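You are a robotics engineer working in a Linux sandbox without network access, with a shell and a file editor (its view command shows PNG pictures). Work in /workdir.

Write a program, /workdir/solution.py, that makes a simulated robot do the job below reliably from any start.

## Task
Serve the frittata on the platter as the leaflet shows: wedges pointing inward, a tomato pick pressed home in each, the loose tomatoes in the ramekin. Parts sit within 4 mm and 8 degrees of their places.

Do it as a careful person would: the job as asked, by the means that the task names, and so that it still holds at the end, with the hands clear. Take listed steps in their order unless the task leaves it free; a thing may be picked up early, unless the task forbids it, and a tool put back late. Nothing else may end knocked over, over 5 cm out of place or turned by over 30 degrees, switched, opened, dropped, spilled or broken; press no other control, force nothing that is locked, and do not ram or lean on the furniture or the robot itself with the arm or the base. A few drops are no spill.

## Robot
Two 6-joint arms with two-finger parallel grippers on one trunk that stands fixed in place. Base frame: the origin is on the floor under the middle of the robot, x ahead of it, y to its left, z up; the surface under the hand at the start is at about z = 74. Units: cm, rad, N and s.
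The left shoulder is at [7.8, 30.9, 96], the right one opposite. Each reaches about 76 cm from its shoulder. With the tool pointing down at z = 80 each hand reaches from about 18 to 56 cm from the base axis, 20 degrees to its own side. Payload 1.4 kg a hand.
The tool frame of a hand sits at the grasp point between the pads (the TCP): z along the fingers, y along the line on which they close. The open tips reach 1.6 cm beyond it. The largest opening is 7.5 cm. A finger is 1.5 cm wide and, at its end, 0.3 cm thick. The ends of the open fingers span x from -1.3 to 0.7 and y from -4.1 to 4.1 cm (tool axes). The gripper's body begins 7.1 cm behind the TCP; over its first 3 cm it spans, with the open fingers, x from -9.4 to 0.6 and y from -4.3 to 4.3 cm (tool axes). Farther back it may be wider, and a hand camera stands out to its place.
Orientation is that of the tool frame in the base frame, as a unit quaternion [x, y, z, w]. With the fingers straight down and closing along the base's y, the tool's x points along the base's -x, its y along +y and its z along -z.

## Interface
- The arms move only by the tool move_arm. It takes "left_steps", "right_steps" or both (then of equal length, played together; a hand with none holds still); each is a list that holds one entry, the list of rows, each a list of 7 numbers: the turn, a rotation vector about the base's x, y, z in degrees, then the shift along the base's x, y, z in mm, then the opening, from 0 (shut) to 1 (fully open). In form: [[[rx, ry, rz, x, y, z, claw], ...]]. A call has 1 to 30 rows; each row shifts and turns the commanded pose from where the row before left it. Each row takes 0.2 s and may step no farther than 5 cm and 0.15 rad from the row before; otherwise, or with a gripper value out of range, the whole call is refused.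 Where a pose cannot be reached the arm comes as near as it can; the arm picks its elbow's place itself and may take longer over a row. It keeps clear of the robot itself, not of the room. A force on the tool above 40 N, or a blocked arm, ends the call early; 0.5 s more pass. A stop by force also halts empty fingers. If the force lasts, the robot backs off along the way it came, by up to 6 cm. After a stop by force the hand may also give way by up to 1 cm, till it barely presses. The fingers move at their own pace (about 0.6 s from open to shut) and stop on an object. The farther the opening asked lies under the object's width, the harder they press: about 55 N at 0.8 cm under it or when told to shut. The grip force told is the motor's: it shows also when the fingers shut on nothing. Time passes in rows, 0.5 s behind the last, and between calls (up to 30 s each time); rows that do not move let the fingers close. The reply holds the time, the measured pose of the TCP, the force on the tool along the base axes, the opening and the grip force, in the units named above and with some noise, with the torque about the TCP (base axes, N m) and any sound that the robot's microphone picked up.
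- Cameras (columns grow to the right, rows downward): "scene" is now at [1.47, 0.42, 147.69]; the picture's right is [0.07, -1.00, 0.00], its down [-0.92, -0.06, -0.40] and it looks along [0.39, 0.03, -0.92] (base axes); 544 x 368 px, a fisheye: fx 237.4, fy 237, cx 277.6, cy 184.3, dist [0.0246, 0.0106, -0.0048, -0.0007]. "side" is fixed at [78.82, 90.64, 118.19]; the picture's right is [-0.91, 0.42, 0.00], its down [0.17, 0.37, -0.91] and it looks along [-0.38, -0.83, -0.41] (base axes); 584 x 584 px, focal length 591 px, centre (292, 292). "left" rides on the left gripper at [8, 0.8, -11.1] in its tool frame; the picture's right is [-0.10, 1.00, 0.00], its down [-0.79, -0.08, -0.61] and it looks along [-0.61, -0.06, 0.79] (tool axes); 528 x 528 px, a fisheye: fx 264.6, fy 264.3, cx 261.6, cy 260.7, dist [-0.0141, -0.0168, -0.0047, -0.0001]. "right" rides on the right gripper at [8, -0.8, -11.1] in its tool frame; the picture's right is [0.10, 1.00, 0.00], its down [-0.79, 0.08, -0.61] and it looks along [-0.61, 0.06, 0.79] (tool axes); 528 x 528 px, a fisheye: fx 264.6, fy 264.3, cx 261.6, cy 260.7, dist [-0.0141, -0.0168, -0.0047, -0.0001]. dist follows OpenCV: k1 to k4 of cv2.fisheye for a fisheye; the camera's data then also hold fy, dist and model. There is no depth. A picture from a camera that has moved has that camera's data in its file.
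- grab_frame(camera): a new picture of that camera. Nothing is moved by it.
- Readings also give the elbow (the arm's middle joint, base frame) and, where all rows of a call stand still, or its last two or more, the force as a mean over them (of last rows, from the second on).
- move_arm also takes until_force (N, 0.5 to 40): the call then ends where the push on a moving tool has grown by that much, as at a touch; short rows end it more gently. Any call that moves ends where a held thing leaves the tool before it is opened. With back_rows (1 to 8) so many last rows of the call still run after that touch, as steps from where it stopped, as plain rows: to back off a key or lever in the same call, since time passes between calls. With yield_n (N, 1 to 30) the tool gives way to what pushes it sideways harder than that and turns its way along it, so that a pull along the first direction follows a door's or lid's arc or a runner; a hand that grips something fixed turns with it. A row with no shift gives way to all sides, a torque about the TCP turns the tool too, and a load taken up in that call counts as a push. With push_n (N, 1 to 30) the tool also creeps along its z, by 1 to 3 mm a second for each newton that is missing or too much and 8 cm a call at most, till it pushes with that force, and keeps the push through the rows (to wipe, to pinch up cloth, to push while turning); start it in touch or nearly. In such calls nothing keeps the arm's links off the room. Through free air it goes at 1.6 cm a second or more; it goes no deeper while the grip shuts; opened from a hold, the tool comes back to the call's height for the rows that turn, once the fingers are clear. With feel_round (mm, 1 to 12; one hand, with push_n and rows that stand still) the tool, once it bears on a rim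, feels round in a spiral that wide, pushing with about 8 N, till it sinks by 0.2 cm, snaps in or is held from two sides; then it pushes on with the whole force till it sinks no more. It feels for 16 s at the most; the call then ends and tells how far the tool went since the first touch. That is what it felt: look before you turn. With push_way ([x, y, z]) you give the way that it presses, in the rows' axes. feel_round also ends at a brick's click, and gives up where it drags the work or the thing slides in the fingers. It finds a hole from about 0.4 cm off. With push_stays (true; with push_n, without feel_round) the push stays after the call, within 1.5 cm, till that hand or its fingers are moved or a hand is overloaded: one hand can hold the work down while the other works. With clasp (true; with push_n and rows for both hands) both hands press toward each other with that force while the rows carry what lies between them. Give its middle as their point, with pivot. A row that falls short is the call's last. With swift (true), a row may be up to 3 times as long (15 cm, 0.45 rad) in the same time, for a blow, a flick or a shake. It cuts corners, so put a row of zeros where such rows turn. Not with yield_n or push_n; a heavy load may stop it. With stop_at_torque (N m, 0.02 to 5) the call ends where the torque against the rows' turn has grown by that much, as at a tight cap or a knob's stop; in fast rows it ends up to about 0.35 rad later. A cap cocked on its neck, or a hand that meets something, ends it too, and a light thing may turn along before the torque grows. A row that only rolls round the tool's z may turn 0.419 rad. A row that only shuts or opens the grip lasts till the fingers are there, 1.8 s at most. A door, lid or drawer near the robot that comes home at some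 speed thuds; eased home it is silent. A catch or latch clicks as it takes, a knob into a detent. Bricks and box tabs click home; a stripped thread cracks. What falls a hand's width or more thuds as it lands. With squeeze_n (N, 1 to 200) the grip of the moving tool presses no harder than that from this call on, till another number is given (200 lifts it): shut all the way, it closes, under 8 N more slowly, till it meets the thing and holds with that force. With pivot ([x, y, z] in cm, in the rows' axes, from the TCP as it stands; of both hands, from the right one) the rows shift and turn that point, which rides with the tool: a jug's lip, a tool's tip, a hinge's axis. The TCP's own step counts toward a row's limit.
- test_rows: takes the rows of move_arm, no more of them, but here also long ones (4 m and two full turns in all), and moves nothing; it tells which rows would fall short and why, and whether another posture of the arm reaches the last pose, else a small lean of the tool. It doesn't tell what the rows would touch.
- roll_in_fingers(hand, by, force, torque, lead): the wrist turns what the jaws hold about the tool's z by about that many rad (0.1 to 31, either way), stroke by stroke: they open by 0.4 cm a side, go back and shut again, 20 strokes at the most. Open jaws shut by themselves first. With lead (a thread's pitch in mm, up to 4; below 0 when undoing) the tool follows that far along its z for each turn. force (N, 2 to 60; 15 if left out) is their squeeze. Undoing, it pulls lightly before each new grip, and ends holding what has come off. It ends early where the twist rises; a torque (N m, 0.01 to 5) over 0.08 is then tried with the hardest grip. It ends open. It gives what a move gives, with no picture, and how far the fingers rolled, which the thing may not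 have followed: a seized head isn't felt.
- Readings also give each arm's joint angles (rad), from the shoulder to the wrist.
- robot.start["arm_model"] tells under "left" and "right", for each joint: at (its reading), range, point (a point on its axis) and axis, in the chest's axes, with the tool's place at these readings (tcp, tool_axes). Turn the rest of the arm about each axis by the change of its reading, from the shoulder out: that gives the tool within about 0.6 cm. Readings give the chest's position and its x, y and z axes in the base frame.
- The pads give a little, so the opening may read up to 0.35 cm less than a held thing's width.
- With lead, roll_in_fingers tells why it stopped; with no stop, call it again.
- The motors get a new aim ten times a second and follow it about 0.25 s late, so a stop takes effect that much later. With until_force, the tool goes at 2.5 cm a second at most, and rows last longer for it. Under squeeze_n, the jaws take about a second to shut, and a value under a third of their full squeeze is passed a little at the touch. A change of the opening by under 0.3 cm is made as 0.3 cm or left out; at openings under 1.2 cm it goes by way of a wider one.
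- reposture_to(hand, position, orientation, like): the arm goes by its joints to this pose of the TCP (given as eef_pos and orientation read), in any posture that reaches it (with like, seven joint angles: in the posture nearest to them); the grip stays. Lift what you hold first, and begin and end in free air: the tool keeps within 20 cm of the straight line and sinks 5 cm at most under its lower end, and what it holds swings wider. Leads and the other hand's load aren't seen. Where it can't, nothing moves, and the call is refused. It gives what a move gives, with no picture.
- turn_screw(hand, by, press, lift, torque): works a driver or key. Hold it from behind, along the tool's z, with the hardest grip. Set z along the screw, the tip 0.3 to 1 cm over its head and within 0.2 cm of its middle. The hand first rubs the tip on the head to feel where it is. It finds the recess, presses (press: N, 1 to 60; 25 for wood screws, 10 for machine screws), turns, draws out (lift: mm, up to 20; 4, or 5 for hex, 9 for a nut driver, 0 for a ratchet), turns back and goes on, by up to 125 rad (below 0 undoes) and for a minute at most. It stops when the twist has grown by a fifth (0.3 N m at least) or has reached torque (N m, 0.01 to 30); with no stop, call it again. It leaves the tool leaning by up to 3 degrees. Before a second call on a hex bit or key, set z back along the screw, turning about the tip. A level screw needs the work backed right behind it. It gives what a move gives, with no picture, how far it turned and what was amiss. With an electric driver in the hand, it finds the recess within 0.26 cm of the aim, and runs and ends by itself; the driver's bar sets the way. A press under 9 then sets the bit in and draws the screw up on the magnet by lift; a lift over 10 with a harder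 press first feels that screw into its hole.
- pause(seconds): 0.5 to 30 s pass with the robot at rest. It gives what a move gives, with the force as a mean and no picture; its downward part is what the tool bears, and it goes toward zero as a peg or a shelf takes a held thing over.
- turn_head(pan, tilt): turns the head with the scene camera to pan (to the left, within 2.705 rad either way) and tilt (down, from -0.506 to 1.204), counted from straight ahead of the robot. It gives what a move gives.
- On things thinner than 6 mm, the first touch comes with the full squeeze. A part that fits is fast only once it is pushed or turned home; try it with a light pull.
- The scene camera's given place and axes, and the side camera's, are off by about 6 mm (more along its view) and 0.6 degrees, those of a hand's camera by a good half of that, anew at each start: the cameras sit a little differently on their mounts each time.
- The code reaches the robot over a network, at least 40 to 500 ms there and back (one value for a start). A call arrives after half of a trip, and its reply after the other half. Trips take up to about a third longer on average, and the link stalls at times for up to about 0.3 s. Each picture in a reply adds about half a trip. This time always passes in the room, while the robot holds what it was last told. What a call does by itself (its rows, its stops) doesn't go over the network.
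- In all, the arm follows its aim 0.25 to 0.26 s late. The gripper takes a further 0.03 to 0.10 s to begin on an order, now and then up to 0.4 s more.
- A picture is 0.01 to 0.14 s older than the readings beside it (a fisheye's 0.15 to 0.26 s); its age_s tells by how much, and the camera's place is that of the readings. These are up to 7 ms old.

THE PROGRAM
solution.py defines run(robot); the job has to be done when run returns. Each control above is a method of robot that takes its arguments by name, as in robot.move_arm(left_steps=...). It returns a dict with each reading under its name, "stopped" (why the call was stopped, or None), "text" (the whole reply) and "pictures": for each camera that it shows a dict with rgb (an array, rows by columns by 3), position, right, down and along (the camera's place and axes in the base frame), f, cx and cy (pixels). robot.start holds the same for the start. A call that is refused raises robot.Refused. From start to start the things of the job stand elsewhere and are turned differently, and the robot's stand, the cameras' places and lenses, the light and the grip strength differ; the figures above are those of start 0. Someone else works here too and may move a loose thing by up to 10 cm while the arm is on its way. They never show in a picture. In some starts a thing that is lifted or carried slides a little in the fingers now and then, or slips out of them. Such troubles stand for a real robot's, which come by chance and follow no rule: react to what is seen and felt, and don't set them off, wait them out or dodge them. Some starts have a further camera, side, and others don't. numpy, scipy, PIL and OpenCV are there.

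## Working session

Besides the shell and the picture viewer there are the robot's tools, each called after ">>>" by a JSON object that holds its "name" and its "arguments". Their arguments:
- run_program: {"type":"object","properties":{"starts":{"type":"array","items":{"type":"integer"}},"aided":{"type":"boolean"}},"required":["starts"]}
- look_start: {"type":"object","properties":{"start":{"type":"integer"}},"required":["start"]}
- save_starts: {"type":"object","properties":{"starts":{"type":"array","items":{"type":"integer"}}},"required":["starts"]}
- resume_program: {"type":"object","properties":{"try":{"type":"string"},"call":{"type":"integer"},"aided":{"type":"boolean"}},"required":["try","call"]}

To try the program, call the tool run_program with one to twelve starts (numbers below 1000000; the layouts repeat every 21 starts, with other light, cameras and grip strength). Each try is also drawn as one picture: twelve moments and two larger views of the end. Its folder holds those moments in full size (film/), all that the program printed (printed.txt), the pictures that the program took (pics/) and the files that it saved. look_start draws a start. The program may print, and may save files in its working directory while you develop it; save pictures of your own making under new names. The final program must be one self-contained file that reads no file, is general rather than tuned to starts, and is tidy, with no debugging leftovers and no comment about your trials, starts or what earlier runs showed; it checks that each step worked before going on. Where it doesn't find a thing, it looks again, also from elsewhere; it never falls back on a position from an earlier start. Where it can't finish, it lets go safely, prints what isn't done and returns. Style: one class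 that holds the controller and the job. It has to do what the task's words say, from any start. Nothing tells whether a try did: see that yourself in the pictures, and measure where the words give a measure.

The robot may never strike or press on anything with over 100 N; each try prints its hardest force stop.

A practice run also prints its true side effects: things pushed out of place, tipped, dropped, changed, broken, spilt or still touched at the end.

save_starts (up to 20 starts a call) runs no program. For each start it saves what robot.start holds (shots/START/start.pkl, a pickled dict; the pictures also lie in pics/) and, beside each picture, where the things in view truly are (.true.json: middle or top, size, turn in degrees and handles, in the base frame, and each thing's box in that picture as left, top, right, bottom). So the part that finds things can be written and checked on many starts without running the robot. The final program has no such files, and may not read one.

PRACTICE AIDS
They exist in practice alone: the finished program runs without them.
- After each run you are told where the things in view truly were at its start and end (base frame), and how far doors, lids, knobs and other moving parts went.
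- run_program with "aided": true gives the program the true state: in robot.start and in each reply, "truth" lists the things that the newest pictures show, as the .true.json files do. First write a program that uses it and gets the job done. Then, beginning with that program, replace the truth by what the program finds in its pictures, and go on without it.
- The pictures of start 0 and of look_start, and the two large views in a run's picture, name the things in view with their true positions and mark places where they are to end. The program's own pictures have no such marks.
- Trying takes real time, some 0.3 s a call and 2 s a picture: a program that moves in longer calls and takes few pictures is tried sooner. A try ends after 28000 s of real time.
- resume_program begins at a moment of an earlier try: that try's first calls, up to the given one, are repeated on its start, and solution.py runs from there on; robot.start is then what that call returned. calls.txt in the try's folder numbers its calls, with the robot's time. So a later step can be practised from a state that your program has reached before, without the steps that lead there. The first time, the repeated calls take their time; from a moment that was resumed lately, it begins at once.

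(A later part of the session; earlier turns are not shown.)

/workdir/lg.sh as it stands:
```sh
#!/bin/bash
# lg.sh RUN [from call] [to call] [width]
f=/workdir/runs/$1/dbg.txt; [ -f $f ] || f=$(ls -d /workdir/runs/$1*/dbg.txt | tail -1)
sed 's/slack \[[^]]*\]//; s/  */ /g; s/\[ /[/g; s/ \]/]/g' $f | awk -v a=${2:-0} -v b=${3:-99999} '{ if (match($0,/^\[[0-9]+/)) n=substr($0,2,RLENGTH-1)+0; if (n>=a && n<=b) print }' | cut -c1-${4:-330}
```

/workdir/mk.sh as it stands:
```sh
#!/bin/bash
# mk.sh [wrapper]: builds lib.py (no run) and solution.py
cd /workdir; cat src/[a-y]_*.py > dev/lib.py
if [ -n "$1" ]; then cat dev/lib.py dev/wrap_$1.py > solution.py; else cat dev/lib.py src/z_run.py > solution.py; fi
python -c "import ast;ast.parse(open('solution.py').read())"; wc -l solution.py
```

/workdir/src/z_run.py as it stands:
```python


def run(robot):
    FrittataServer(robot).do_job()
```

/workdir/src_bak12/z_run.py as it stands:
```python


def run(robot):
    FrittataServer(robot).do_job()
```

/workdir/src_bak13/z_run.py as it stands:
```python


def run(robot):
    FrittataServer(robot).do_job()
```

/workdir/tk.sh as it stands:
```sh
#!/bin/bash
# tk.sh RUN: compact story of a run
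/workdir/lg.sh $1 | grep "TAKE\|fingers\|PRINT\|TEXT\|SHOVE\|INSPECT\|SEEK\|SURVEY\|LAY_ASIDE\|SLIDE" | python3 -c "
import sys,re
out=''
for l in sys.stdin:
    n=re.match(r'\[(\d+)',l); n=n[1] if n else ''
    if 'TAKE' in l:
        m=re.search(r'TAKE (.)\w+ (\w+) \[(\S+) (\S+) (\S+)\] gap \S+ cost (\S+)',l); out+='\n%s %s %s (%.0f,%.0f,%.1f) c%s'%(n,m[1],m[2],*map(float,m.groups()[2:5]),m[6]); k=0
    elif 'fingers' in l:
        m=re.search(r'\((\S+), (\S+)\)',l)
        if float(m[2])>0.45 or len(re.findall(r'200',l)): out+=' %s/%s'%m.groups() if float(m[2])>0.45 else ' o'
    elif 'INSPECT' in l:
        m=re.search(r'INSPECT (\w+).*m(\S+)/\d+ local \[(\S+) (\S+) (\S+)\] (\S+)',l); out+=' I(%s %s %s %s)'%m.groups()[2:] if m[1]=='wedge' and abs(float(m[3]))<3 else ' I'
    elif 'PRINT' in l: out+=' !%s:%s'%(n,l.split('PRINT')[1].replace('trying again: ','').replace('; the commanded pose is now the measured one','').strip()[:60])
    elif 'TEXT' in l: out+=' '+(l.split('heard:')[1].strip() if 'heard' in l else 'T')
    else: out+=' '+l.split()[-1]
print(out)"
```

```bash
cd /workdir; python - <<'E'
import re
L=[l.split() for l in open('runs/068_start32/calls.txt')]
t=0;out=[]
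for l in L:
    n=int(l[0]);tt=float(l[1]); out.append('%d:%s%.1f'%(n,'G' if 'grab' in l[3] else '',tt-t) if n%10==0 else '%s%.1f'%('G' if 'grab' in l[3] else '',tt-t)); t=tt
print(' '.join(out[170:480]))
E
cat dev/s58.py; cat dev/gs5.py; cat dev/gs4.py
```

```text
G0.4 3.2 2.9 1.2 G0.4 3.1 5.8 G0.3 3.9 180:G0.3 3.3 2.9 1.2 2.8 G0.4 7.6 2.4 1.3 G0.3 190:3.3 2.9 1.2 G0.4 3.2 8.0 1.3 G0.3 3.5 G0.3 200:3.2 2.9 2.8 2.9 3.0 1.3 2.8 G0.4 5.7 G0.3 210:3.5 G0.4 6.7 1.2 G0.4 3.1 2.9 2.9 1.2 G0.4 220:3.1 5.4 G0.5 3.4 G0.4 3.1 2.9 1.5 2.8 G0.4 230:5.3 1.5 G0.4 3.2 2.8 1.3 1.1 1.1 G0.3 3.2 240:5.7 5.1 G0.4 3.2 G0.4 3.2 2.9 2.8 1.3 2.9 250:5.7 G0.3 4.1 G0.3 8.2 7.1 1.7 1.4 G0.3 3.2 260:2.9 1.2 1.5 1.1 G0.3 3.2 6.9 7.1 2.2 G0.4 270:3.3 G0.3 3.3 2.8 2.9 1.3 3.0 4.7 G0.4 4.1 280:G0.4 7.6 1.5 G0.3 3.2 2.9 1.2 1.4 1.5 1.1 290:1.0 G0.4 3.2 6.9 5.5 G0.4 3.2 G0.3 3.3 2.8 300:1.3 2.9 4.1 G0.4 3.4 G0.3 8.5 6.6 1.9 G0.4 310:3.3 2.8 2.9 1.3 1.1 1.3 1.1 1.4 1.2 1.1 320:G0.4 3.1 6.6 G0.3 3.3 G0.4 3.2 2.9 2.9 1.3 330:3.1 2.9 G0.3 4.8 G0.3 6.6 1.5 G0.3 3.2 2.9 340:2.8 2.9 1.0 1.2 1.1 G0.3 3.3 6.9 5.7 G0.3 350:3.3 G0.3 3.3 2.9 1.2 2.9 2.9 G0.3 4.4 G0.4 360:9.0 G0.3 7.2 5.5 G0.4 7.4 G0.4 3.2 2.9 4.8 370:2.9 2.9 1.7 4.7 G0.4 7.1 4.9 G0.3 4.8 G0.3 380:7.4 G0.3 7.2 5.4 G0.3 7.9 2.5 1.5 G0.3 3.2 390:2.9 1.4 1.1 1.1 G0.4 3.1 7.2 4.5 G0.3 3.3 400:2.9 2.9 2.9 2.9 3.5 2.9 1.2 2.9 G0.3 5.2 410:1.5 G0.4 3.2 2.9 1.2 1.3 1.1 G0.4 3.2 7.0 420:5.2 G0.4 3.2 G0.4 3.3 2.8 2.9 1.1 2.8 4.0 430:G0.3 4.0 G0.3 10.0 2.9 1.4 G0.4 3.2 2.8 3.0 440:2.9 1.2 G0.4 3.5 5.6 5.7 6.9 2.5 G0.4 G0.6 450:3.5 5.5 3.1 1.5 1.0 G0.3 G0.6 7.9 2.8 4.1 460:G0.4 3.3 G0.4 3.2 2.9 2.9 2.8 3.1 2.9 2.1 470:2.1 2.5 1.3 G0.3 3.4 2.9 2.9 2.9 3.1 1.3 480:2.8
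def raw(rows, sq=200):
    c = s.robot.clock; s.take(s.robot.move_arm(**{arm.name + '_steps': [rows]}, squeeze_n=sq)); arm.claw = rows[-1][6]; return s.robot.clock - c
def row(gap, dz=0.0): return [0, 0, 0, 0, 0, dz, gap / FULL_GAP]
for t in s.all('tomato'):
    gs = [g for g in (plan_grasp(s.scene, a, t) for a in s.arms) if g and g.width <= 2.4 and g.cost < 12]
    if not gs: continue
    g = min(gs, key=lambda g: g.cost); arm = g.arm
    try:
        arm.claw = 0.0; s.hover(arm, g.tool); s.fingers(arm, g.gap); p = g.thing.pose; s.observe(arm, [g.thing], [g.thing]); tool = shifted(g.tool, pos(g.thing.pose) - pos(p)); s.descend(arm, tool)
        dbg('NEW', t.kind, pos(t.pose))
        for i in range(45):
            g0 = arm.gap; dt = raw([row(2.345)])
            dbg('RES', t.kind, 'a', g0, 2.345, arm.gap, arm.squeeze, '%.1f' % dt)
            if arm.squeeze < 0.4 or arm.gap < 2.1: break
            raw([row(g.gap)]); s.line(arm, backed(tool, 3.5)); raw([row(0)]); raw([row(g.gap)]); s.line(arm, tool); s.settle(arm, tool, 0.2, tries=1)
        raw([row(g.gap)]); s.rise(arm)
    except RuntimeError as e:
        dbg('ERR', e); continue
import glob,sys,numpy as np
A=[]
for f in sorted(glob.glob('/workdir/runs/%s_*/dbg.txt'%sys.argv[1])):
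    G=[]
    for l in open(f):
        if l.startswith('NEW'): G.append([])
        if l.startswith('RES'): G[-1].append(list(map(float,l.split()[3:]))); A.append(G[-1][-1])
    print(f.split('/')[-2][9:],[len(g) for g in G],'maxF',sorted(r[3] for g in G for r in g)[-5:])
    for g in G:
        if len(g)<int(sys.argv[2]): print('     ',' | '.join('%.2f>%.3f %.2f/%.1f t%.1f'%tuple(r) for r in g[-3:]))
A=np.array(A)
for lo in np.arange(2.18,2.5,.02):
    m=(A[:,1]>=lo)&(A[:,1]<lo+.02)
    if m.any(): print('%.2f'%lo,m.sum(),'extra',(A[m,3]>6).sum(),'F',np.percentile(A[m,3],[5,50,95]).round(1),'res',np.percentile(A[m,2]-A[m,1],[0,5,50,95,100]).round(3),'t>1.45',((A[m,4]>1.45)&(A[m,4]<3)).sum(),'t>3',(A[m,4]>3).sum())
import sys,re,glob,numpy as np,collections
R=[]
for f in sorted(glob.glob('/workdir/runs/04[5-9]_*/dbg.txt')+glob.glob('/workdir/runs/05[01]_*/dbg.txt')):
    T={int(l.split()[0]):float(l.split()[1]) for l in open(f.replace('dbg','calls')) if l[0].isdigit()}
    kind=None
    for l in open(f):
        m=re.match(r'\[(\d+) .*TAKE (\w+) (\w+) .*gap ([\d.]+)',l)
        if m: kind,gap,k=m[3],float(m[4]),0; continue
        m=re.match(r'\[(\d+) .*fingers ([\d.]+) \(([\d.]+), ([-\d.]+)\)',l)
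        if m and kind:
            n=int(m[1]); 
            if n in T and n-1 in T: R.append((f.split('/')[-2],kind,k,gap,float(m[2]),float(m[3]),float(m[4]),T[n]-T[n-1]))
            k+=1
            if float(m[4])>1.1: kind=None
        if 'obs' in l and kind and k: kind=None
for kind in ('tomato','pick','wedge'):
    r=[x for x in R if x[1]==kind and x[2]==0]; a=np.array([x[3:] for x in r])
    print(kind,len(r),'order',np.percentile(a[:,1],[1,10,50,90,99]),'force',np.percentile(a[:,3],[1,10,25,50,75,90,95,99,100]).round(1),'time',np.percentile(a[:,4],[1,10,50,90,95,99]).round(1), 'gap-order',np.percentile(a[:,2]-a[:,1],[0,1,5,50,95,100]).round(2))
    print('  big',[(x[0][:3]+x[0][9:],*x[3:7],round(x[7],1)) for x in r if x[6]>6][:30])
```

```bash
cd /workdir; echo '{"steps":60,"fails":4}' > dev/cfg.json; ./mk.sh dev
```

```text
2484 solution.py
```

>>> {"name": "run_program", "arguments": {"starts": [32,33,22,31,100,20], "aided": true}}

```text
start 32: the program ran to its end; ended at 1719 s after 644 calls; force stops 0; side effects: none; picture: runs/069_start32/film.png
truly, at the start (base frame, cm): serving platter middle [56.5, 6.0, 74.8], turned -90.0 degrees; salad ramekin middle [66.8, -22.4, 75.7], turned 82.0 degrees; salad tomato middle [67.4, -12.9, 75.2], turned 47.0 degrees; salad tomato middle [24.9, -5.7, 75.2], turned -22.0 degrees; salad tomato middle [38.7, -14.8, 75.2], turned -151.0 degrees; salad tomato middle [35.5, -23.4, 75.2], turned -96.0 degrees; frittata wedge middle [51.1, 49.6, 76.5], turned -94.0 degrees; frittata wedge middle [46.9, 34.3, 76.5], turned 0.0 degrees; frittata wedge middle [36.5, 8.5, 75.3], turned 105.0 degrees; frittata wedge middle [60.4, 38.9, 76.5], turned -115.0 degrees; frittata wedge middle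 [69.2, 45.0, 75.3], turned -91.0 degrees; frittata wedge middle [34.5, 21.7, 75.3], turned -40.0 degrees; tomato pick middle [43.6, -36.0, 75.2], turned -66.0 degrees; tomato pick middle [48.6, -18.9, 75.2], turned -9.0 degrees; tomato pick middle [65.5, -33.4, 75.2], turned -37.0 degrees; tomato pick middle [55.4, -30.2, 75.2], turned 176.0 degrees
truly, at the end (base frame, cm): serving platter middle [42.6, 5.8, 74.8], turned -87.0 degrees; salad ramekin middle [42.7, 5.7, 76.5], turned 146.0 degrees; salad tomato middle [40.5, 5.3, 76.4], turned 47.0 degrees; salad tomato middle [42.4, 7.3, 76.4], turned 6.0 degrees; salad tomato middle [44.6, 5.9, 76.4], turned -177.0 degrees; salad tomato middle [42.8, 4.0, 76.4], turned -101.0 degrees; frittata wedge middle [50.2, 10.9, 76.1], turned 34.0 degrees; frittata wedge middle [50.7, 1.8, 76.1], turned -27.0 degrees; frittata wedge middle [43.1, -3.4, 76.1], turned -87.0 degrees; frittata wedge middle [35.2, 0.7, 76.1], turned -147.0 degrees; frittata wedge middle [34.7, 9.7, 76.1], turned 153.0 degrees; frittata wedge middle [41.9, 14.9, 76.1], turned 93.0 degrees; tomato pick middle [41.8, 16.3, 79.1], turned -126.0 degrees; tomato pick middle [48.6, -18.9, 75.2], turned -9.0 degrees; tomato pick middle [51.4, 11.6, 79.1], turned -159.0 degrees; tomato pick middle [55.4, -30.2, 75.2], turned 176.0 degrees
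trying again: the hand is not on the rim
trying again: the hand is not on the rim
trying again: the tomato is not where it was
trying again: stopped in row 8 (right hand): the held thing left the tool; the commanded pose is now the measured one
trying again: the grip on the pick failed
not in place: pick (4 of 6)
calls 644 [1, 4, 6] 2 real 1978

start 33: the program ran to its end; ended at 2187 s after 816 calls; force stops 0; side effects: fp wedge4 broken; picture: runs/069_start33/film.png
truly, at the start (base frame, cm): serving platter middle [56.5, -4.0, 74.8], turned -90.0 degrees; salad ramekin middle [70.9, -38.5, 75.7], turned -26.0 degrees; salad tomato middle [55.5, -49.1, 75.2], turned 81.0 degrees; salad tomato middle [48.6, -24.4, 75.2], turned 100.0 degrees; salad tomato middle [38.0, -23.0, 75.2], turned -82.0 degrees; salad tomato middle [30.3, -25.1, 75.2], turned -41.0 degrees; frittata wedge middle [51.9, 35.5, 76.5], turned -9.0 degrees; frittata wedge middle [72.8, 27.1, 75.7], turned -132.0 degrees; frittata wedge middle [34.5, 2.0, 75.3], turned -77.0 degrees; frittata wedge middle [41.4, 32.0, 75.3], turned 58.0 degrees; frittata wedge middle [63.9, 38.7, 76.1], turned -131.0 degrees; frittata wedge middle [67.5, 18.4, 76.7], turned -1.0 degrees; tomato pick middle [46.2, -40.6, 75.8], turned 38.0 degrees; tomato pick middle [47.4, -29.4, 75.2], turned -113.0 degrees; tomato pick middle [33.4, -8.6, 75.2], turned -147.0 degrees; tomato pick middle [31.5, -16.9, 75.2], turned 49.0 degrees
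truly, at the end (base frame, cm): serving platter middle [42.4, -2.2, 74.8], turned -92.0 degrees; salad ramekin middle [42.5, -2.1, 76.5], turned -16.0 degrees; salad tomato middle [42.8, -0.4, 76.4], turned 152.0 degrees; salad tomato middle [42.2, -4.0, 76.4], turned -130.0 degrees; salad tomato middle [44.7, -1.9, 76.4], turned -94.0 degrees; salad tomato middle [40.4, -1.0, 76.4], turned 10.0 degrees; frittata wedge middle [50.3, -6.9, 76.1], turned -33.0 degrees; frittata wedge middle [34.7, 2.6, 76.1], turned 147.0 degrees; frittata wedge middle [50.5, 2.2, 76.2], turned 59.0 degrees; frittata wedge middle [42.0, -11.1, 76.1], turned -92.0 degrees; frittata wedge middle [34.3, -6.2, 76.1], turned -153.0 degrees; frittata wedge middle [42.6, 6.9, 76.1], turned 89.0 degrees; tomato pick middle [53.7, 1.8, 76.6], turned -121.0 degrees; tomato pick middle [47.7, -29.5, 75.2], turned -39.0 degrees; tomato pick middle [26.6, 14.1, 75.2], turned 90.0 degrees; tomato pick middle [42.6, 8.3, 79.1], turned -85.0 degrees
trying again: the grip on the tomato failed
trying again: the grip on the wedge failed
trying again: the wedge is not where it was
trying again: the grip on the wedge failed
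trying again: the grip on the wedge failed
not in place: wedge (1 of 6), pick (5 of 6)
calls 816 [1, 4, 5] 1 real 2510

start 22: the program ran to its end; ended at 2476 s after 948 calls; force stops 0; side effects: fp wedge0 broken; fp pick1 broken; fp wedge5 broken; picture: runs/069_start22/film.png
truly, at the start (base frame, cm): serving platter middle [56.5, -4.0, 74.8], turned -90.0 degrees; salad ramekin middle [73.6, -38.0, 75.7], turned -157.0 degrees; salad tomato middle [56.6, -42.0, 75.2], turned -119.0 degrees; salad tomato middle [36.6, -30.7, 75.2], turned 75.0 degrees; salad tomato middle [51.3, -46.7, 75.2], turned 21.0 degrees; salad tomato middle [30.7, -1.0, 75.2], turned 15.0 degrees; frittata wedge middle [50.5, 33.6, 76.5], turned 8.0 degrees; frittata wedge middle [49.6, 25.6, 76.5], turned -11.0 degrees; frittata wedge middle [51.3, 16.4, 76.5], turned 179.0 degrees; frittata wedge middle [59.8, 39.7, 76.2], turned 131.0 degrees; frittata wedge middle [71.8, 33.3, 76.1], turned 3.0 degrees; frittata wedge middle [67.9, 21.1, 76.5], turned -93.0 degrees; tomato pick middle [22.9, -17.7, 75.2], turned 100.0 degrees; tomato pick middle [43.9, -37.7, 75.8], turned 100.0 degrees; tomato pick middle [27.3, -44.0, 75.2], turned -165.0 degrees; tomato pick middle [42.4, -21.3, 75.8], turned 165.0 degrees
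truly, at the end (base frame, cm): serving platter middle [42.3, -1.0, 74.8], turned -89.0 degrees; salad ramekin middle [42.3, -0.9, 76.5], turned -64.0 degrees; salad tomato middle [42.4, 1.1, 76.4], turned -30.0 degrees; salad tomato middle [44.0, -0.8, 76.4], turned 103.0 degrees; salad tomato middle [42.5, -2.9, 76.4], turned 110.0 degrees; salad tomato middle [40.5, -1.0, 76.4], turned -76.0 degrees; frittata wedge middle [42.3, -10.1, 76.1], turned -85.0 degrees; frittata wedge middle [34.5, 52.2, 75.3], turned 106.0 degrees; frittata wedge middle [50.1, 3.9, 76.1], turned 31.0 degrees; frittata wedge middle [34.5, -5.6, 76.1], turned -151.0 degrees; frittata wedge middle [42.1, 8.1, 76.1], turned 91.0 degrees; frittata wedge middle [34.4, 3.4, 76.1], turned 147.0 degrees; tomato pick middle [22.9, -17.7, 75.2], turned 100.0 degrees; tomato pick middle [34.1, 53.5, 78.3], turned 27.0 degrees; tomato pick middle [27.3, -44.0, 75.2], turned -165.0 degrees; tomato pick middle [51.3, 4.6, 79.1], turned -53.0 degrees
trying again: stopped in row 8 (left hand): the held thing left the tool; the commanded pose is now the measured one
trying again: stopped in row 7 (left hand): the held thing left the tool; the commanded pose is now the measured one
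trying again: the wedge is not where it was
trying again: the wedge is not where it was
trying again: the wedge is not where it was
not in place: wedge (1 of 6), pick (4 of 6)
calls 948 [1, 4, 5] 2 real 2818

start 31: the program ran to its end; ended at 2405 s after 930 calls; force stops 0; side effects: none; picture: runs/069_start31/film.png
truly, at the start (base frame, cm): serving platter middle [56.5, 1.0, 74.8], turned -90.0 degrees; salad ramekin middle [80.8, -26.6, 75.7], turned 169.0 degrees; salad tomato middle [36.3, -20.1, 75.2], turned 81.0 degrees; salad tomato middle [22.0, -28.3, 75.2], turned -154.0 degrees; salad tomato middle [34.2, -28.8, 75.2], turned -122.0 degrees; salad tomato middle [66.4, -16.5, 75.2], turned -63.0 degrees; frittata wedge middle [53.8, 38.5, 76.5], turned 165.0 degrees; frittata wedge middle [34.8, 12.2, 75.3], turned 7.0 degrees; frittata wedge middle [33.6, -0.1, 75.3], turned 20.0 degrees; frittata wedge middle [38.5, 30.8, 75.3], turned 88.0 degrees; frittata wedge middle [68.4, 40.1, 76.3], turned 29.0 degrees; frittata wedge middle [56.4, 27.1, 76.5], turned -161.0 degrees; tomato pick middle [66.7, -36.4, 75.2], turned 99.0 degrees; tomato pick middle [52.5, -41.5, 75.2], turned -77.0 degrees; tomato pick middle [47.5, -21.6, 75.2], turned -47.0 degrees; tomato pick middle [64.4, -23.2, 75.2], turned 67.0 degrees
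truly, at the end (base frame, cm): serving platter middle [42.0, 1.2, 74.8], turned -85.0 degrees; salad ramekin middle [42.0, 1.2, 76.5], turned -180.0 degrees; salad tomato middle [44.2, 1.4, 76.4], turned 55.0 degrees; salad tomato middle [42.3, -0.6, 76.4], turned -22.0 degrees; salad tomato middle [40.3, 1.1, 76.4], turned -91.0 degrees; salad tomato middle [41.8, 3.0, 76.4], turned 29.0 degrees; frittata wedge middle [41.3, 10.3, 76.1], turned 95.0 degrees; frittata wedge middle [42.6, -7.8, 76.1], turned -86.0 degrees; frittata wedge middle [49.3, 6.6, 76.1], turned 34.0 degrees; frittata wedge middle [50.2, -2.6, 76.1], turned -26.0 degrees; frittata wedge middle [33.9, 5.1, 76.1], turned 155.0 degrees; frittata wedge middle [34.7, -3.8, 76.1], turned -143.0 degrees; tomato pick middle [41.2, 11.7, 79.1], turned -132.0 degrees; tomato pick middle [42.7, -9.2, 79.1], turned -108.0 degrees; tomato pick middle [32.7, 5.7, 79.1], turned -74.0 degrees; tomato pick middle [51.5, -3.2, 79.1], turned -88.0 degrees
trying again: the hand is not on the rim
trying again: the hand is not on the rim
trying again: the wedge has shifted
trying again: the wedge is not where it was
the frittata is served
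calls 930 [1, 4, 6] 6 real 2735

start 100: the program ran to its end; ended at 3320 s after 1359 calls; force stops 0; side effects: none; picture: runs/069_start100/film.png
truly, at the start (base frame, cm): serving platter middle [56.5, -4.0, 74.8], turned -90.0 degrees; salad ramekin middle [67.7, -25.4, 75.7], turned -174.0 degrees; salad tomato middle [65.4, -33.3, 75.2], turned -99.0 degrees; salad tomato middle [73.8, -33.8, 75.2], turned 43.0 degrees; salad tomato middle [46.8, -28.2, 75.8], turned 82.0 degrees; salad tomato middle [33.9, -33.6, 75.2], turned 12.0 degrees; frittata wedge middle [54.3, 39.8, 75.4], turned -151.0 degrees; frittata wedge middle [38.3, 25.4, 75.3], turned 95.0 degrees; frittata wedge middle [33.8, 9.2, 75.3], turned -1.0 degrees; frittata wedge middle [68.2, 25.8, 76.5], turned -73.0 degrees; frittata wedge middle [62.1, 42.5, 75.3], turned -88.0 degrees; frittata wedge middle [63.0, 16.5, 76.5], turned -177.0 degrees; tomato pick middle [43.2, -46.2, 75.2], turned 79.0 degrees; tomato pick middle [25.7, -41.4, 75.2], turned 36.0 degrees; tomato pick middle [28.5, -12.2, 75.2], turned -48.0 degrees; tomato pick middle [53.5, -43.1, 75.2], turned 59.0 degrees
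truly, at the end (base frame, cm): serving platter middle [42.5, -3.9, 74.8], turned -89.0 degrees; salad ramekin middle [42.6, -4.0, 76.5], turned -172.0 degrees; salad tomato middle [42.9, -1.8, 76.4], turned -16.0 degrees; salad tomato middle [42.7, -5.9, 76.4], turned 99.0 degrees; salad tomato middle [44.5, -4.2, 76.4], turned 85.0 degrees; salad tomato middle [40.8, -3.7, 76.4], turned 88.0 degrees; frittata wedge middle [42.3, 5.2, 76.1], turned 91.0 degrees; frittata wedge middle [50.3, -8.4, 76.1], turned -30.0 degrees; frittata wedge middle [42.5, -12.9, 76.1], turned -89.0 degrees; frittata wedge middle [34.4, 0.6, 76.1], turned 152.0 degrees; frittata wedge middle [34.7, -8.5, 76.1], turned -150.0 degrees; frittata wedge middle [50.2, 0.9, 76.1], turned 31.0 degrees; tomato pick middle [42.5, -14.3, 79.1], turned -99.0 degrees; tomato pick middle [33.2, 1.3, 79.1], turned -75.0 degrees; tomato pick middle [33.5, -9.2, 79.1], turned -82.0 degrees; tomato pick middle [51.5, -9.1, 79.1], turned -98.0 degrees
trying again: the hand is not on the rim
trying again: the grip on the wedge failed
trying again: the pick is not where it was
trying again: the wedge is not where it was
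the frittata is served
calls 1359 [1, 4, 6] 6 real 3796

start 20: the program ran to its end; ended at 2862 s after 1227 calls; force stops 0; side effects: none; picture: runs/069_start20/film.png
truly, at the start (base frame, cm): serving platter middle [61.5, 6.0, 74.8], turned -90.0 degrees; salad ramekin middle [76.8, -17.1, 75.7], turned -2.0 degrees; salad tomato middle [53.0, -38.5, 75.2], turned -142.0 degrees; salad tomato middle [37.9, -37.3, 75.2], turned -78.0 degrees; salad tomato middle [64.9, -34.4, 75.2], turned 156.0 degrees; salad tomato middle [50.4, -31.5, 75.8], turned -17.0 degrees; frittata wedge middle [54.8, 45.3, 76.5], turned -10.0 degrees; frittata wedge middle [44.9, 38.5, 76.0], turned 21.0 degrees; frittata wedge middle [44.0, 29.7, 76.1], turned -6.0 degrees; frittata wedge middle [66.7, 49.9, 75.7], turned -36.0 degrees; frittata wedge middle [66.6, 37.5, 76.5], turned 19.0 degrees; frittata wedge middle [56.3, 29.0, 76.5], turned -32.0 degrees; tomato pick middle [39.6, 0.1, 75.2], turned 63.0 degrees; tomato pick middle [41.3, 13.7, 75.2], turned -47.0 degrees; tomato pick middle [40.8, -28.4, 75.2], turned 80.0 degrees; tomato pick middle [59.0, -36.6, 75.2], turned -71.0 degrees
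truly, at the end (base frame, cm): serving platter middle [44.0, 5.3, 74.8], turned -90.0 degrees; salad ramekin middle [44.0, 5.2, 76.5], turned 62.0 degrees; salad tomato middle [43.7, 3.3, 76.4], turned 18.0 degrees; salad tomato middle [43.9, 6.6, 76.4], turned 26.0 degrees; salad tomato middle [41.7, 4.8, 76.4], turned 150.0 degrees; salad tomato middle [45.9, 5.2, 76.4], turned -3.0 degrees; frittata wedge middle [35.9, 0.8, 76.1], turned -151.0 degrees; frittata wedge middle [51.8, 9.8, 76.1], turned 30.0 degrees; frittata wedge middle [51.7, 0.7, 76.1], turned -31.0 degrees; frittata wedge middle [36.1, 9.6, 76.1], turned 149.0 degrees; frittata wedge middle [43.9, 14.5, 76.1], turned 90.0 degrees; frittata wedge middle [43.7, -3.7, 76.1], turned -90.0 degrees; tomato pick middle [52.9, 0.0, 79.1], turned -99.0 degrees; tomato pick middle [43.9, 15.9, 79.1], turned -78.0 degrees; tomato pick middle [53.0, 10.5, 79.1], turned -124.0 degrees; tomato pick middle [43.8, -5.1, 79.1], turned -93.0 degrees
trying again: the tomato is not where it was
trying again: the grip on the pick failed
trying again: the pick is not seen in the hand
trying again: no free way for the left arm
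trying again: the pick has shifted
not in place: pick (1 of 6)
calls 1227 [1, 4, 6] 5 real 3423
```

```bash
cd /workdir; ./tk.sh 069_start33; ./tk.sh 069_start22
```

```text
 SURVEY
48 l wedge (35,2,75.3) c1.5 4.95/6.0 4.84/11.3 LAY_ASIDE o
68 r pick (32,-17,75.2) c1.6 2.34/2.7 LAY_ASIDE
86 l pick (33,-9,75.2) c1.6 2.34/3.2 LAY_ASIDE SLIDE_PLATTER 0.59/32.3
128 r ramekin (71,-39,74.0) c0.2 0.47/2.8 0.4/21.9 I
153 r tomato (38,-23,75.2) c0.0 2.34/2.1
171 r tomato (30,-25,75.2) c0.0 2.34/2.4
190 r tomato (55,-49,75.2) c0.1 I
194 r tomato (55,-49,75.2) c0.1 2.34/2.4
215 r tomato (49,-25,75.2) c1.5 I
219 r tomato (49,-25,75.2) c1.3 !229:the grip on the tomato failed SEEK
236 r tomato (49,-25,75.2) c2.9 I
240 r tomato (48,-25,75.2) c2.5 2.34/2.6
258 l wedge (52,35,76.5) c1.3 4.93/6.1 4.82/10.7 I(0.13 0.1 -0.02 -1)
282 l wedge (42,32,75.3) c2.5 I
286 l wedge (42,32,75.3) c2.5 3.71/4.8 3.6/10.5 I(-0.12 0.1 -0. -0)
312 l wedge (31,52,75.3) c2.6 4.93/5.8 4.84/10.9 I(-0.14 0.2 -0. 0)
338 l wedge (64,38,76.0) c5.9 2.66/8.7 2.66/8.6 I(0.05 -0.19 -0.01 -1)
373 l wedge (68,18,76.6) c3.7 I
378 l wedge (68,18,76.6) c3.7 3.1/3.1 2.99/9.7 LAY_ASIDE SEEK
406 l wedge (31,52,75.3) c0.3 4.88/2.2 4.64/12.0 I(0.15 -0.01 -0.02 1) SHOVE I
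439 l wedge (73,27,76.0) c8.1 !462:the grip on the wedge failed SEEK SHOVE I SHOVE SEEK
492 l wedge (74,25,75.3) c7.4 I
496 l wedge (74,26,75.1) c6.9 T 4.84/8.0 4.75/11.6 LAY_ASIDE
518 l wedge (31,52,75.3) c4.1 5.06/2.3 4.81/11.7 I(-0. 0.05 0.01 -1)
542 r pick (46,-41,75.8) c0.2 2.34/2.6 2.18/20.5 snap I(-0.17 0.02 -0.03 0)
589 r pick (35,-38,75.2) c1.6 2.34/2.2 2.18/17.4 snap I(0.04 0.15 -0. 1)
631 l wedge (50,2,76.1) c2.5 3.64/1.4 3.51/8.9 I(-0. -0. -0. -0) !661:the wedge is not where it was SEEK SURVEY
728 l wedge (51,2,76.2) c4.7 3.26/36.9 !737:the grip on the wedge failed SEEK SURVEY
802 l wedge (50,2,76.1) c6.2 3.2/36.6 !814:the grip on the wedge failed !815:not in place: wedge (1 of 6), pick (5 of 6)
 SURVEY
48 r tomato (31,-1,75.2) c1.5 2.35/2.0 LAY_ASIDE SLIDE_PLATTER 0.37/29.3
86 r ramekin (74,-38,74.0) c1.2 I
92 r ramekin (74,-38,74.0) c1.1 0.54/8.8 0.51/23.6 I
125 r tomato (37,-31,75.2) c0.0 2.35/2.0
145 r tomato (57,-42,75.2) c0.0 2.35/2.2
164 r tomato (52,-46,75.2) c0.0 2.35/2.4
182 r tomato (37,-46,75.2) c1.5 2.35/2.1
201 l wedge (50,26,76.5) c1.1 5.07/2.8 4.79/12.7 I(0. -0.01 -0.01 -0)
228 l wedge (50,34,76.5) c1.1 4.86/0.8 T 4.28/4.1 4.18/10.4 I(0.09 -0.08 0.01 2)
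263 l wedge (51,17,76.5) c2.8 T 4.96/7.6 4.9/11.8 I(0.1 0.21 -0. -2)
288 l wedge (60,40,76.1) c4.1 T 3.23/1.2 3.06/8.9 I(-0.03 -0.04 -0. -2)
318 l wedge (72,34,75.8) c2.8 I
323 l wedge (72,34,76.1) c2.7 3.54/7.3 3.47/13.3 LAY_ASIDE
343 l wedge (31,52,76.0) c0.4 5.07/1.7 4.79/12.5 I(0.18 -0.14 -0.01 -0) SHOVE I SHOVE SEEK
395 l wedge (65,21,76.5) c2.8 I
399 l wedge (65,21,76.5) c3.0 T 4.66/0.6 T 3.98/30.1 4.15/9.8 LAY_ASIDE
426 l wedge (31,51,75.3) c2.8 4.28/5.6 4.18/11.4 I(0.38 -0.37 0.01 1)
462 r wedge (34,4,76.1) c4.4 T 3.84/33.1 3.98/10.4 I(-0.28 -0.52 0.02 -2)
493 r wedge (35,4,76.1) c4.8 T 3.98/2.2 3.88/9.2 I(-0.05 0.1 -0. 0)
525 r pick (43,-21,75.8) c0.4 2.35/2.2 2.18/17.3 snap I(0.13 -0.03 -0.03 1)
572 r pick (30,-35,75.2) c0.1 2.35/2.3 2.18/17.6 snap I(0.24 -0.16 -0.01 1)
618 l wedge (42,9,76.1) c0.6 5.07/1.6 4.79/11.3 T !631:stopped in row 8 (left hand): the held thing left the tool SEEK
637 l wedge (42,10,76.5) c1.9 5.07/2.6 4.79/13.0 I(0.36 0.02 -0.01 0)
661 l wedge (42,9,76.1) c3.6 5.07/2.1 4.79/12.3 I(0.04 -0.03 -0.01 0)
683 r pick (44,-38,75.8) c0.3 2.35/2.5 2.18/16.8 snap I(0.19 0.08 -0.02 1)
733 l wedge (50,-5,76.1) c2.5 3.71/4.0 3.6/9.9 T !746:stopped in row 7 (left hand): the held thing left the tool SEEK SURVEY thud
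808 l wedge (50,5,76.0) c2.5 !811:the wedge is not where it was SEEK
817 l wedge (51,1,76.1) c4.0 I(-0.21 -3.05 -0.02 -13)
821 l wedge (51,1,76.1) c4.0 !824:the wedge is not where it was SEEK SURVEY
884 l wedge (51,1,76.0) c2.5 I(-0.19 -2.95 -0.01 -15)
889 l wedge (51,1,76.1) c2.5 3.74/8.7 3.74/9.6 I(0.19 0.07 -0.02 -0)
914 l wedge (21,37,75.3) c0.3 5.07/0.6 4.86/7.9 4.79/11.8 LAY_ASIDE
938 l wedge (31,50,75.3) c2.5 I
942 l wedge (31,50,75.3) c2.5 !945:the wedge is not where it was !947:not in place: wedge (1 of 6), pick (4 of 6)
```

```bash
cd /workdir; ./lg.sh 069_start22 228 245 260; echo ....; ./lg.sh 069_start22 395 500 260
```

```text
[228 609s] INSPECT wedge d [-0.01 -0.01 -0.01 0.1 -0.05 -0.01] m0.97/200 local [0. -0.01 -0.01] -0 platter [42.27 -0.8 74.] 1.3 elev [71, 52]
[228 609s] STEP 9 {'ramekin': 1, 'tomato': 4, 'wedge': 0, 'pick': 0} 0 real 715
[228 609s] TAKE left wedge [50.48 33.76 76.49] gap 6.4 cost 1.1 ybt [8. 0. 30.] at [4.14 0. 0.3] 
[230 618s] fingers 6.41 (6.36, 0.1)
[231 618s] obs l | wedge [50.46 33.77 76.5] 7.9 d[-0.03 0.02 -0.26 -0.02 0.02 0.01] m0.99/100 true [50.5, 33.6, 76.5] 8.0/0
[233 624s] settle l 2 [-0.16 0.01 -0.22]
[234 627s] settle l 1 [-0.02 0.03 0.01]
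[235 629s] fingers 5.04 (5.07, 0.0)
[236 630s] fingers 5.57 (5.54, 0.1)
[237 631s] fingers 4.84 (4.86, 0.8)
[238 632s] fingers 5.36 (5.37, 0.0)
 TEXT 239 stopped in row 1 (left hand): the held thing left the tool; the commanded pose is now the measured one
[239 634s] fingers 4.64 (4.66, 0.0)
[240 635s] fingers 5.16 (5.17, 0.0)
[241 636s] fingers 4.45 (4.42, 0.1)
[242 638s] fingers 4.92 (4.93, 0.1)
[243 639s] fingers 4.25 (4.28, 4.1)
[245 641s] fingers 0.00 14 (4.18, 10.4)
....
[395 1026s] TAKE left wedge [65.22 20.99 76.5] gap 6.4 cost 2.8 ybt [-67. 8. 51.] at [4.48 -0. 0.3] 
[399 1037s] INSPECT wedge d [0.01 -0. -0.54 0.04 0.2 -0.01] m0.97/200 local [21.94 7.09 0.4] -99 platter [42.32 -0.85 74.] 1.0 elev [72, 49]
[399 1037s] STEP 18 {'ramekin': 1, 'tomato': 4, 'wedge': 5, 'pick': 0} 0 real 1205
[399 1037s] TAKE left wedge [65.26 21.19 76.49] gap 7.3 cost 3.0 ybt [-58. 0. 51.] at [4.48 0. 0.3] I
[402 1048s] fingers 7.31 (7.28, 0.1)
[403 1048s] obs l | wedge [65.26 21.19 76.49] -67.9 d[0. 0. 0. 0. 0. 0.] m1.00/100 true [65.3, 20.8, 76.5] -68.0/0
[404 1051s] settle l 1 [-0.03 0.14 -0.07]
[405 1054s] settle l 1 [0.03 0.04 0.04]
[406 1055s] fingers 5.04 (5.1, 0.1)
[407 1056s] fingers 5.60 (5.58, 0.0)
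 TEXT 408 stopped in row 1 (left hand): the held thing left the tool; the commanded pose is now the measured one
[408 1058s] fingers 4.84 (4.86, 0.1)
[409 1059s] fingers 5.36 (5.34, 0.1)
[410 1060s] fingers 4.64 (4.66, 0.6)
[411 1061s] fingers 5.16 (5.17, 0.1)
 TEXT 412 stopped in row 1 (left hand): the held thing left the tool; the commanded pose is now the measured one
[412 1062s] fingers 4.45 (3.98, 30.1)
[414 1064s] fingers 0.00 14 (4.15, 9.8)
[415 1064s] obs l | wedge [65.26 21.19 76.49] -67.9 d[0. 0. 0. 0. 0. 0.] m0.28/88 true [65.2, 20.8, 76.5] -67.0/0
[416 1068s] LAY_ASIDE
[416 1068s] SET_DOWN
[416 1068s] release [31. 52. 75.27] -52.6 gap 6.0 cost 0.8
[419 1079s] obs l | HELD [3.29 0.86 -2.32] at [31.81 50.91 79.69] d[0. 0. 0. 0. 0. 0.] m0.57/88 b51 true [32.0, 50.2, 79.5] -52.0/0
[419 1079s] release [31. 52. 75.27] -52.6 gap 6.0 cost 0.1
[422 1088s] settle l 2 [0.05 0.1 0.03]
[423 1091s] settle l 0 [-0.04 0.1 -0.19]
[424 1092s] fingers 5.95 (5.95, 0.1)
[426 1095s] obs l | wedge [31.25 51.38 75.3] -49.4 d[-0.03 -0.01 3.24 0.25 -0.62 0.] m0.66/100 true [31.2, 51.2, 75.3] -52.0/0
[426 1095s] STEP 19 {'ramekin': 1, 'tomato': 4, 'wedge': 5, 'pick': 0} 0 real 1268
[426 1095s] TAKE left wedge [31.25 51.38 75.3] gap 6.4 cost 2.8 ybt [131. 0. -0.] at [3.93 0. 0.3] 
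[429 1111s] fingers 6.41 (6.39, 0.2)
[430 1111s] obs l | wedge [30.99 51.51 75.3] -52.7 d[0.03 0.01 -3.35 -0.26 0.13 -0.01] m0.62/100 true [31.2, 51.2, 75.3] -52.0/0
[431 1114s] settle l 1 [-0.11 -0.08 -0.05]
[433 1120s] settle l 2 [-0.05 -0.09 0.01]
[434 1121s] fingers 5.04 (5.1, 0.1)
[435 1122s] fingers 5.60 (5.61, 0.2)
[436 1123s] fingers 4.84 (4.79, 0.0)
[437 1124s] fingers 5.29 (5.3, 0.0)
[438 1126s] fingers 4.64 (4.59, 0.1)
[439 1127s] fingers 5.09 (5.1, 0.1)
[440 1128s] fingers 4.45 (4.49, 0.0)
[441 1129s] fingers 4.99 (5.0, 0.0)
[442 1130s] fingers 4.25 (4.28, 5.6)
[444 1132s] fingers 0.00 14 (4.18, 11.4)
[445 1132s] obs l | wedge [30.97 51.52 75.3] -53.3 d[-0.01 -0. -0.56 -0.03 0.01 0.] m0.67/66 true [31.3, 51.3, 75.3] -51.0/0
[446 1135s] SET_DOWN
[446 1135s] release [34.38 3.55 76.1] 151.0 gap 5.4 cost 2.1
[449 1147s] obs l | platter [42.32 -0.85 74.] 1.0 d[0. 0. 0. 0. 0. 0.] m1.00/71 true [42.3, -0.9, 74.8] -89.0/0 | HELD [-3.9 -0.13 1.29] at [33.07 4.38 80.62] d[0. 0. 0. 0. -0. 0.] m0.64/61 b-0 true [33.0, 4.4, 80.6] 153.0/0
[449 1147s] release [34.38 3.55 76.1] 151.0 gap 5.4 cost 1.2
[451 1151s] obs l | platter [42.32 -0.85 74.] 1.0 d[0. 0. 0. 0. 0. 0.] m1.00/76 true [42.3, -0.9, 74.8] -89.0/0 | HELD [-3.88 -0.1 1.33] at [33.69 3.98 77.35] d[0.14 -0.1 -0.4 0.02 0.03 0.03] m0.68/62 b-0 true [33.7, 4.0, 77.4] 153.0/1
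[452 1154s] settle l 1 [0.09 0.01 -0.01]
[456 1165s] settle l 3 [0.05 -0.13 -0.05]
[457 1166s] fingers 5.38 (5.37, 0.0)
[462 1177s] INSPECT wedge d [-0.04 -0.06 1.01 -0.13 0.52 0.01] m0.59/200 local [0.38 -0.37 0.01] 1 platter [42.35 -0.82 74.] 1.1 elev [87, 56]
[462 1177s] STEP 20 {'ramekin': 1, 'tomato': 4, 'wedge': 5, 'pick': 0} 0 real 1353
[462 1177s] TAKE right wedge [34.25 4.07 76.11] gap 6.4 cost 4.4 ybt [152. 0. -0.] at [3.77 0. 0.3] I
[462 1177s] PARK
[466 1195s] fingers 6.41 (6.36, 0.0)
[467 1195s] obs r | wedge [34.25 4.07 76.11] 152.0 d[0. 0. 0. 0. 0. 0.] m0.52/100 true [34.3, 3.7, 76.1] 153.0/0
[468 1198s] settle r 1 [-0.05 0.08 0.04]
[470 1204s] settle r 2 [-0.01 0.07 -0.08]
[471 1205s] fingers 5.04 (5.07, 0.0)
[472 1206s] fingers 5.57 (5.58, 0.0)
[473 1208s] fingers 4.84 (4.86, 0.1)
[474 1209s] fingers 5.36 (5.37, 0.0)
[475 1210s] fingers 4.64 (4.66, 0.0)
[476 1211s] fingers 5.16 (5.17, 0.2)
[477 1212s] fingers 4.45 (4.45, 0.2)
[478 1213s] fingers 4.95 (4.96, 0.0)
 TEXT 479 stopped in row 1 (right hand): the held thing left the tool; the commanded pose is now the measured one
[479 1214s] fingers 4.25 (3.84, 33.1)
[481 1217s] fingers 0.00 14 (3.98, 10.4)
[482 1217s] obs r | wedge [34.25 4.07 76.11] 152.0 d[0. 0. 0. 0. 0. 0.] m0.52/82 true [34.4, 3.8, 76.1] 151.0/0
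[483 1220s] SET_DOWN
[483 1220s] release [34.4 3.56 76.1] 151.1 gap 5.8 cost 0.0
[485 1223s] obs r | platter [42.35 -0.82 74.] 1.1 d[0. 0. 0. 0. 0. 0.] m0.97/36 true [42.3, -0.9, 74.8] -89.0/0 | HELD [3.68 0.22 1.3] at [34.18 3.84 77.35] d[0. 0. 0. 0. 0. 0.] m0.52/82 b0 true [34.3, 3.6, 77.3] 150.0/0
[486 1227s] settle r 1 [-0.06 0.02 0.11]
[487 1229s] settle r 0 [-0.04 -0.11 -0.15]
[488 1230s] fingers 5.78 (5.78, 0.0)
[493 1242s] INSPECT wedge d [0.01 -0.01 -2.39 0.43 0.36 0.02] m0.59/200 local [-0.28 -0.52 0.02] -2 platter [42.28 -0.79 74.] 1.0 elev [73, 57]
[493 1242s] STEP 21 {'ramekin': 1, 'tomato': 4, 'wedge': 5, 'pick': 0} 0 real 1417
[493 1242s] TAKE right wedge [34.83 3.92 76.12] gap 6.4 cost 4.8 ybt [149. -0. -0.] at [3.67 0. -0.1] I
[495 1250s] fingers 6.41 (6.39, 0.0)
[496 1250s] obs r | wedge [34.83 3.92 76.12] 148.7 d[0. 0. 0. 0. 0. 0.] m0.66/100 true [34.8, 3.5, 76.1] 150.0/0
[497 1254s] settle r 1 [0.11 -0.03 -0.14]
[499 1259s] settle r 2 [0.07 -0.05 -0.05]
[500 1261s] fingers 5.04 (5.07, 0.1)
```

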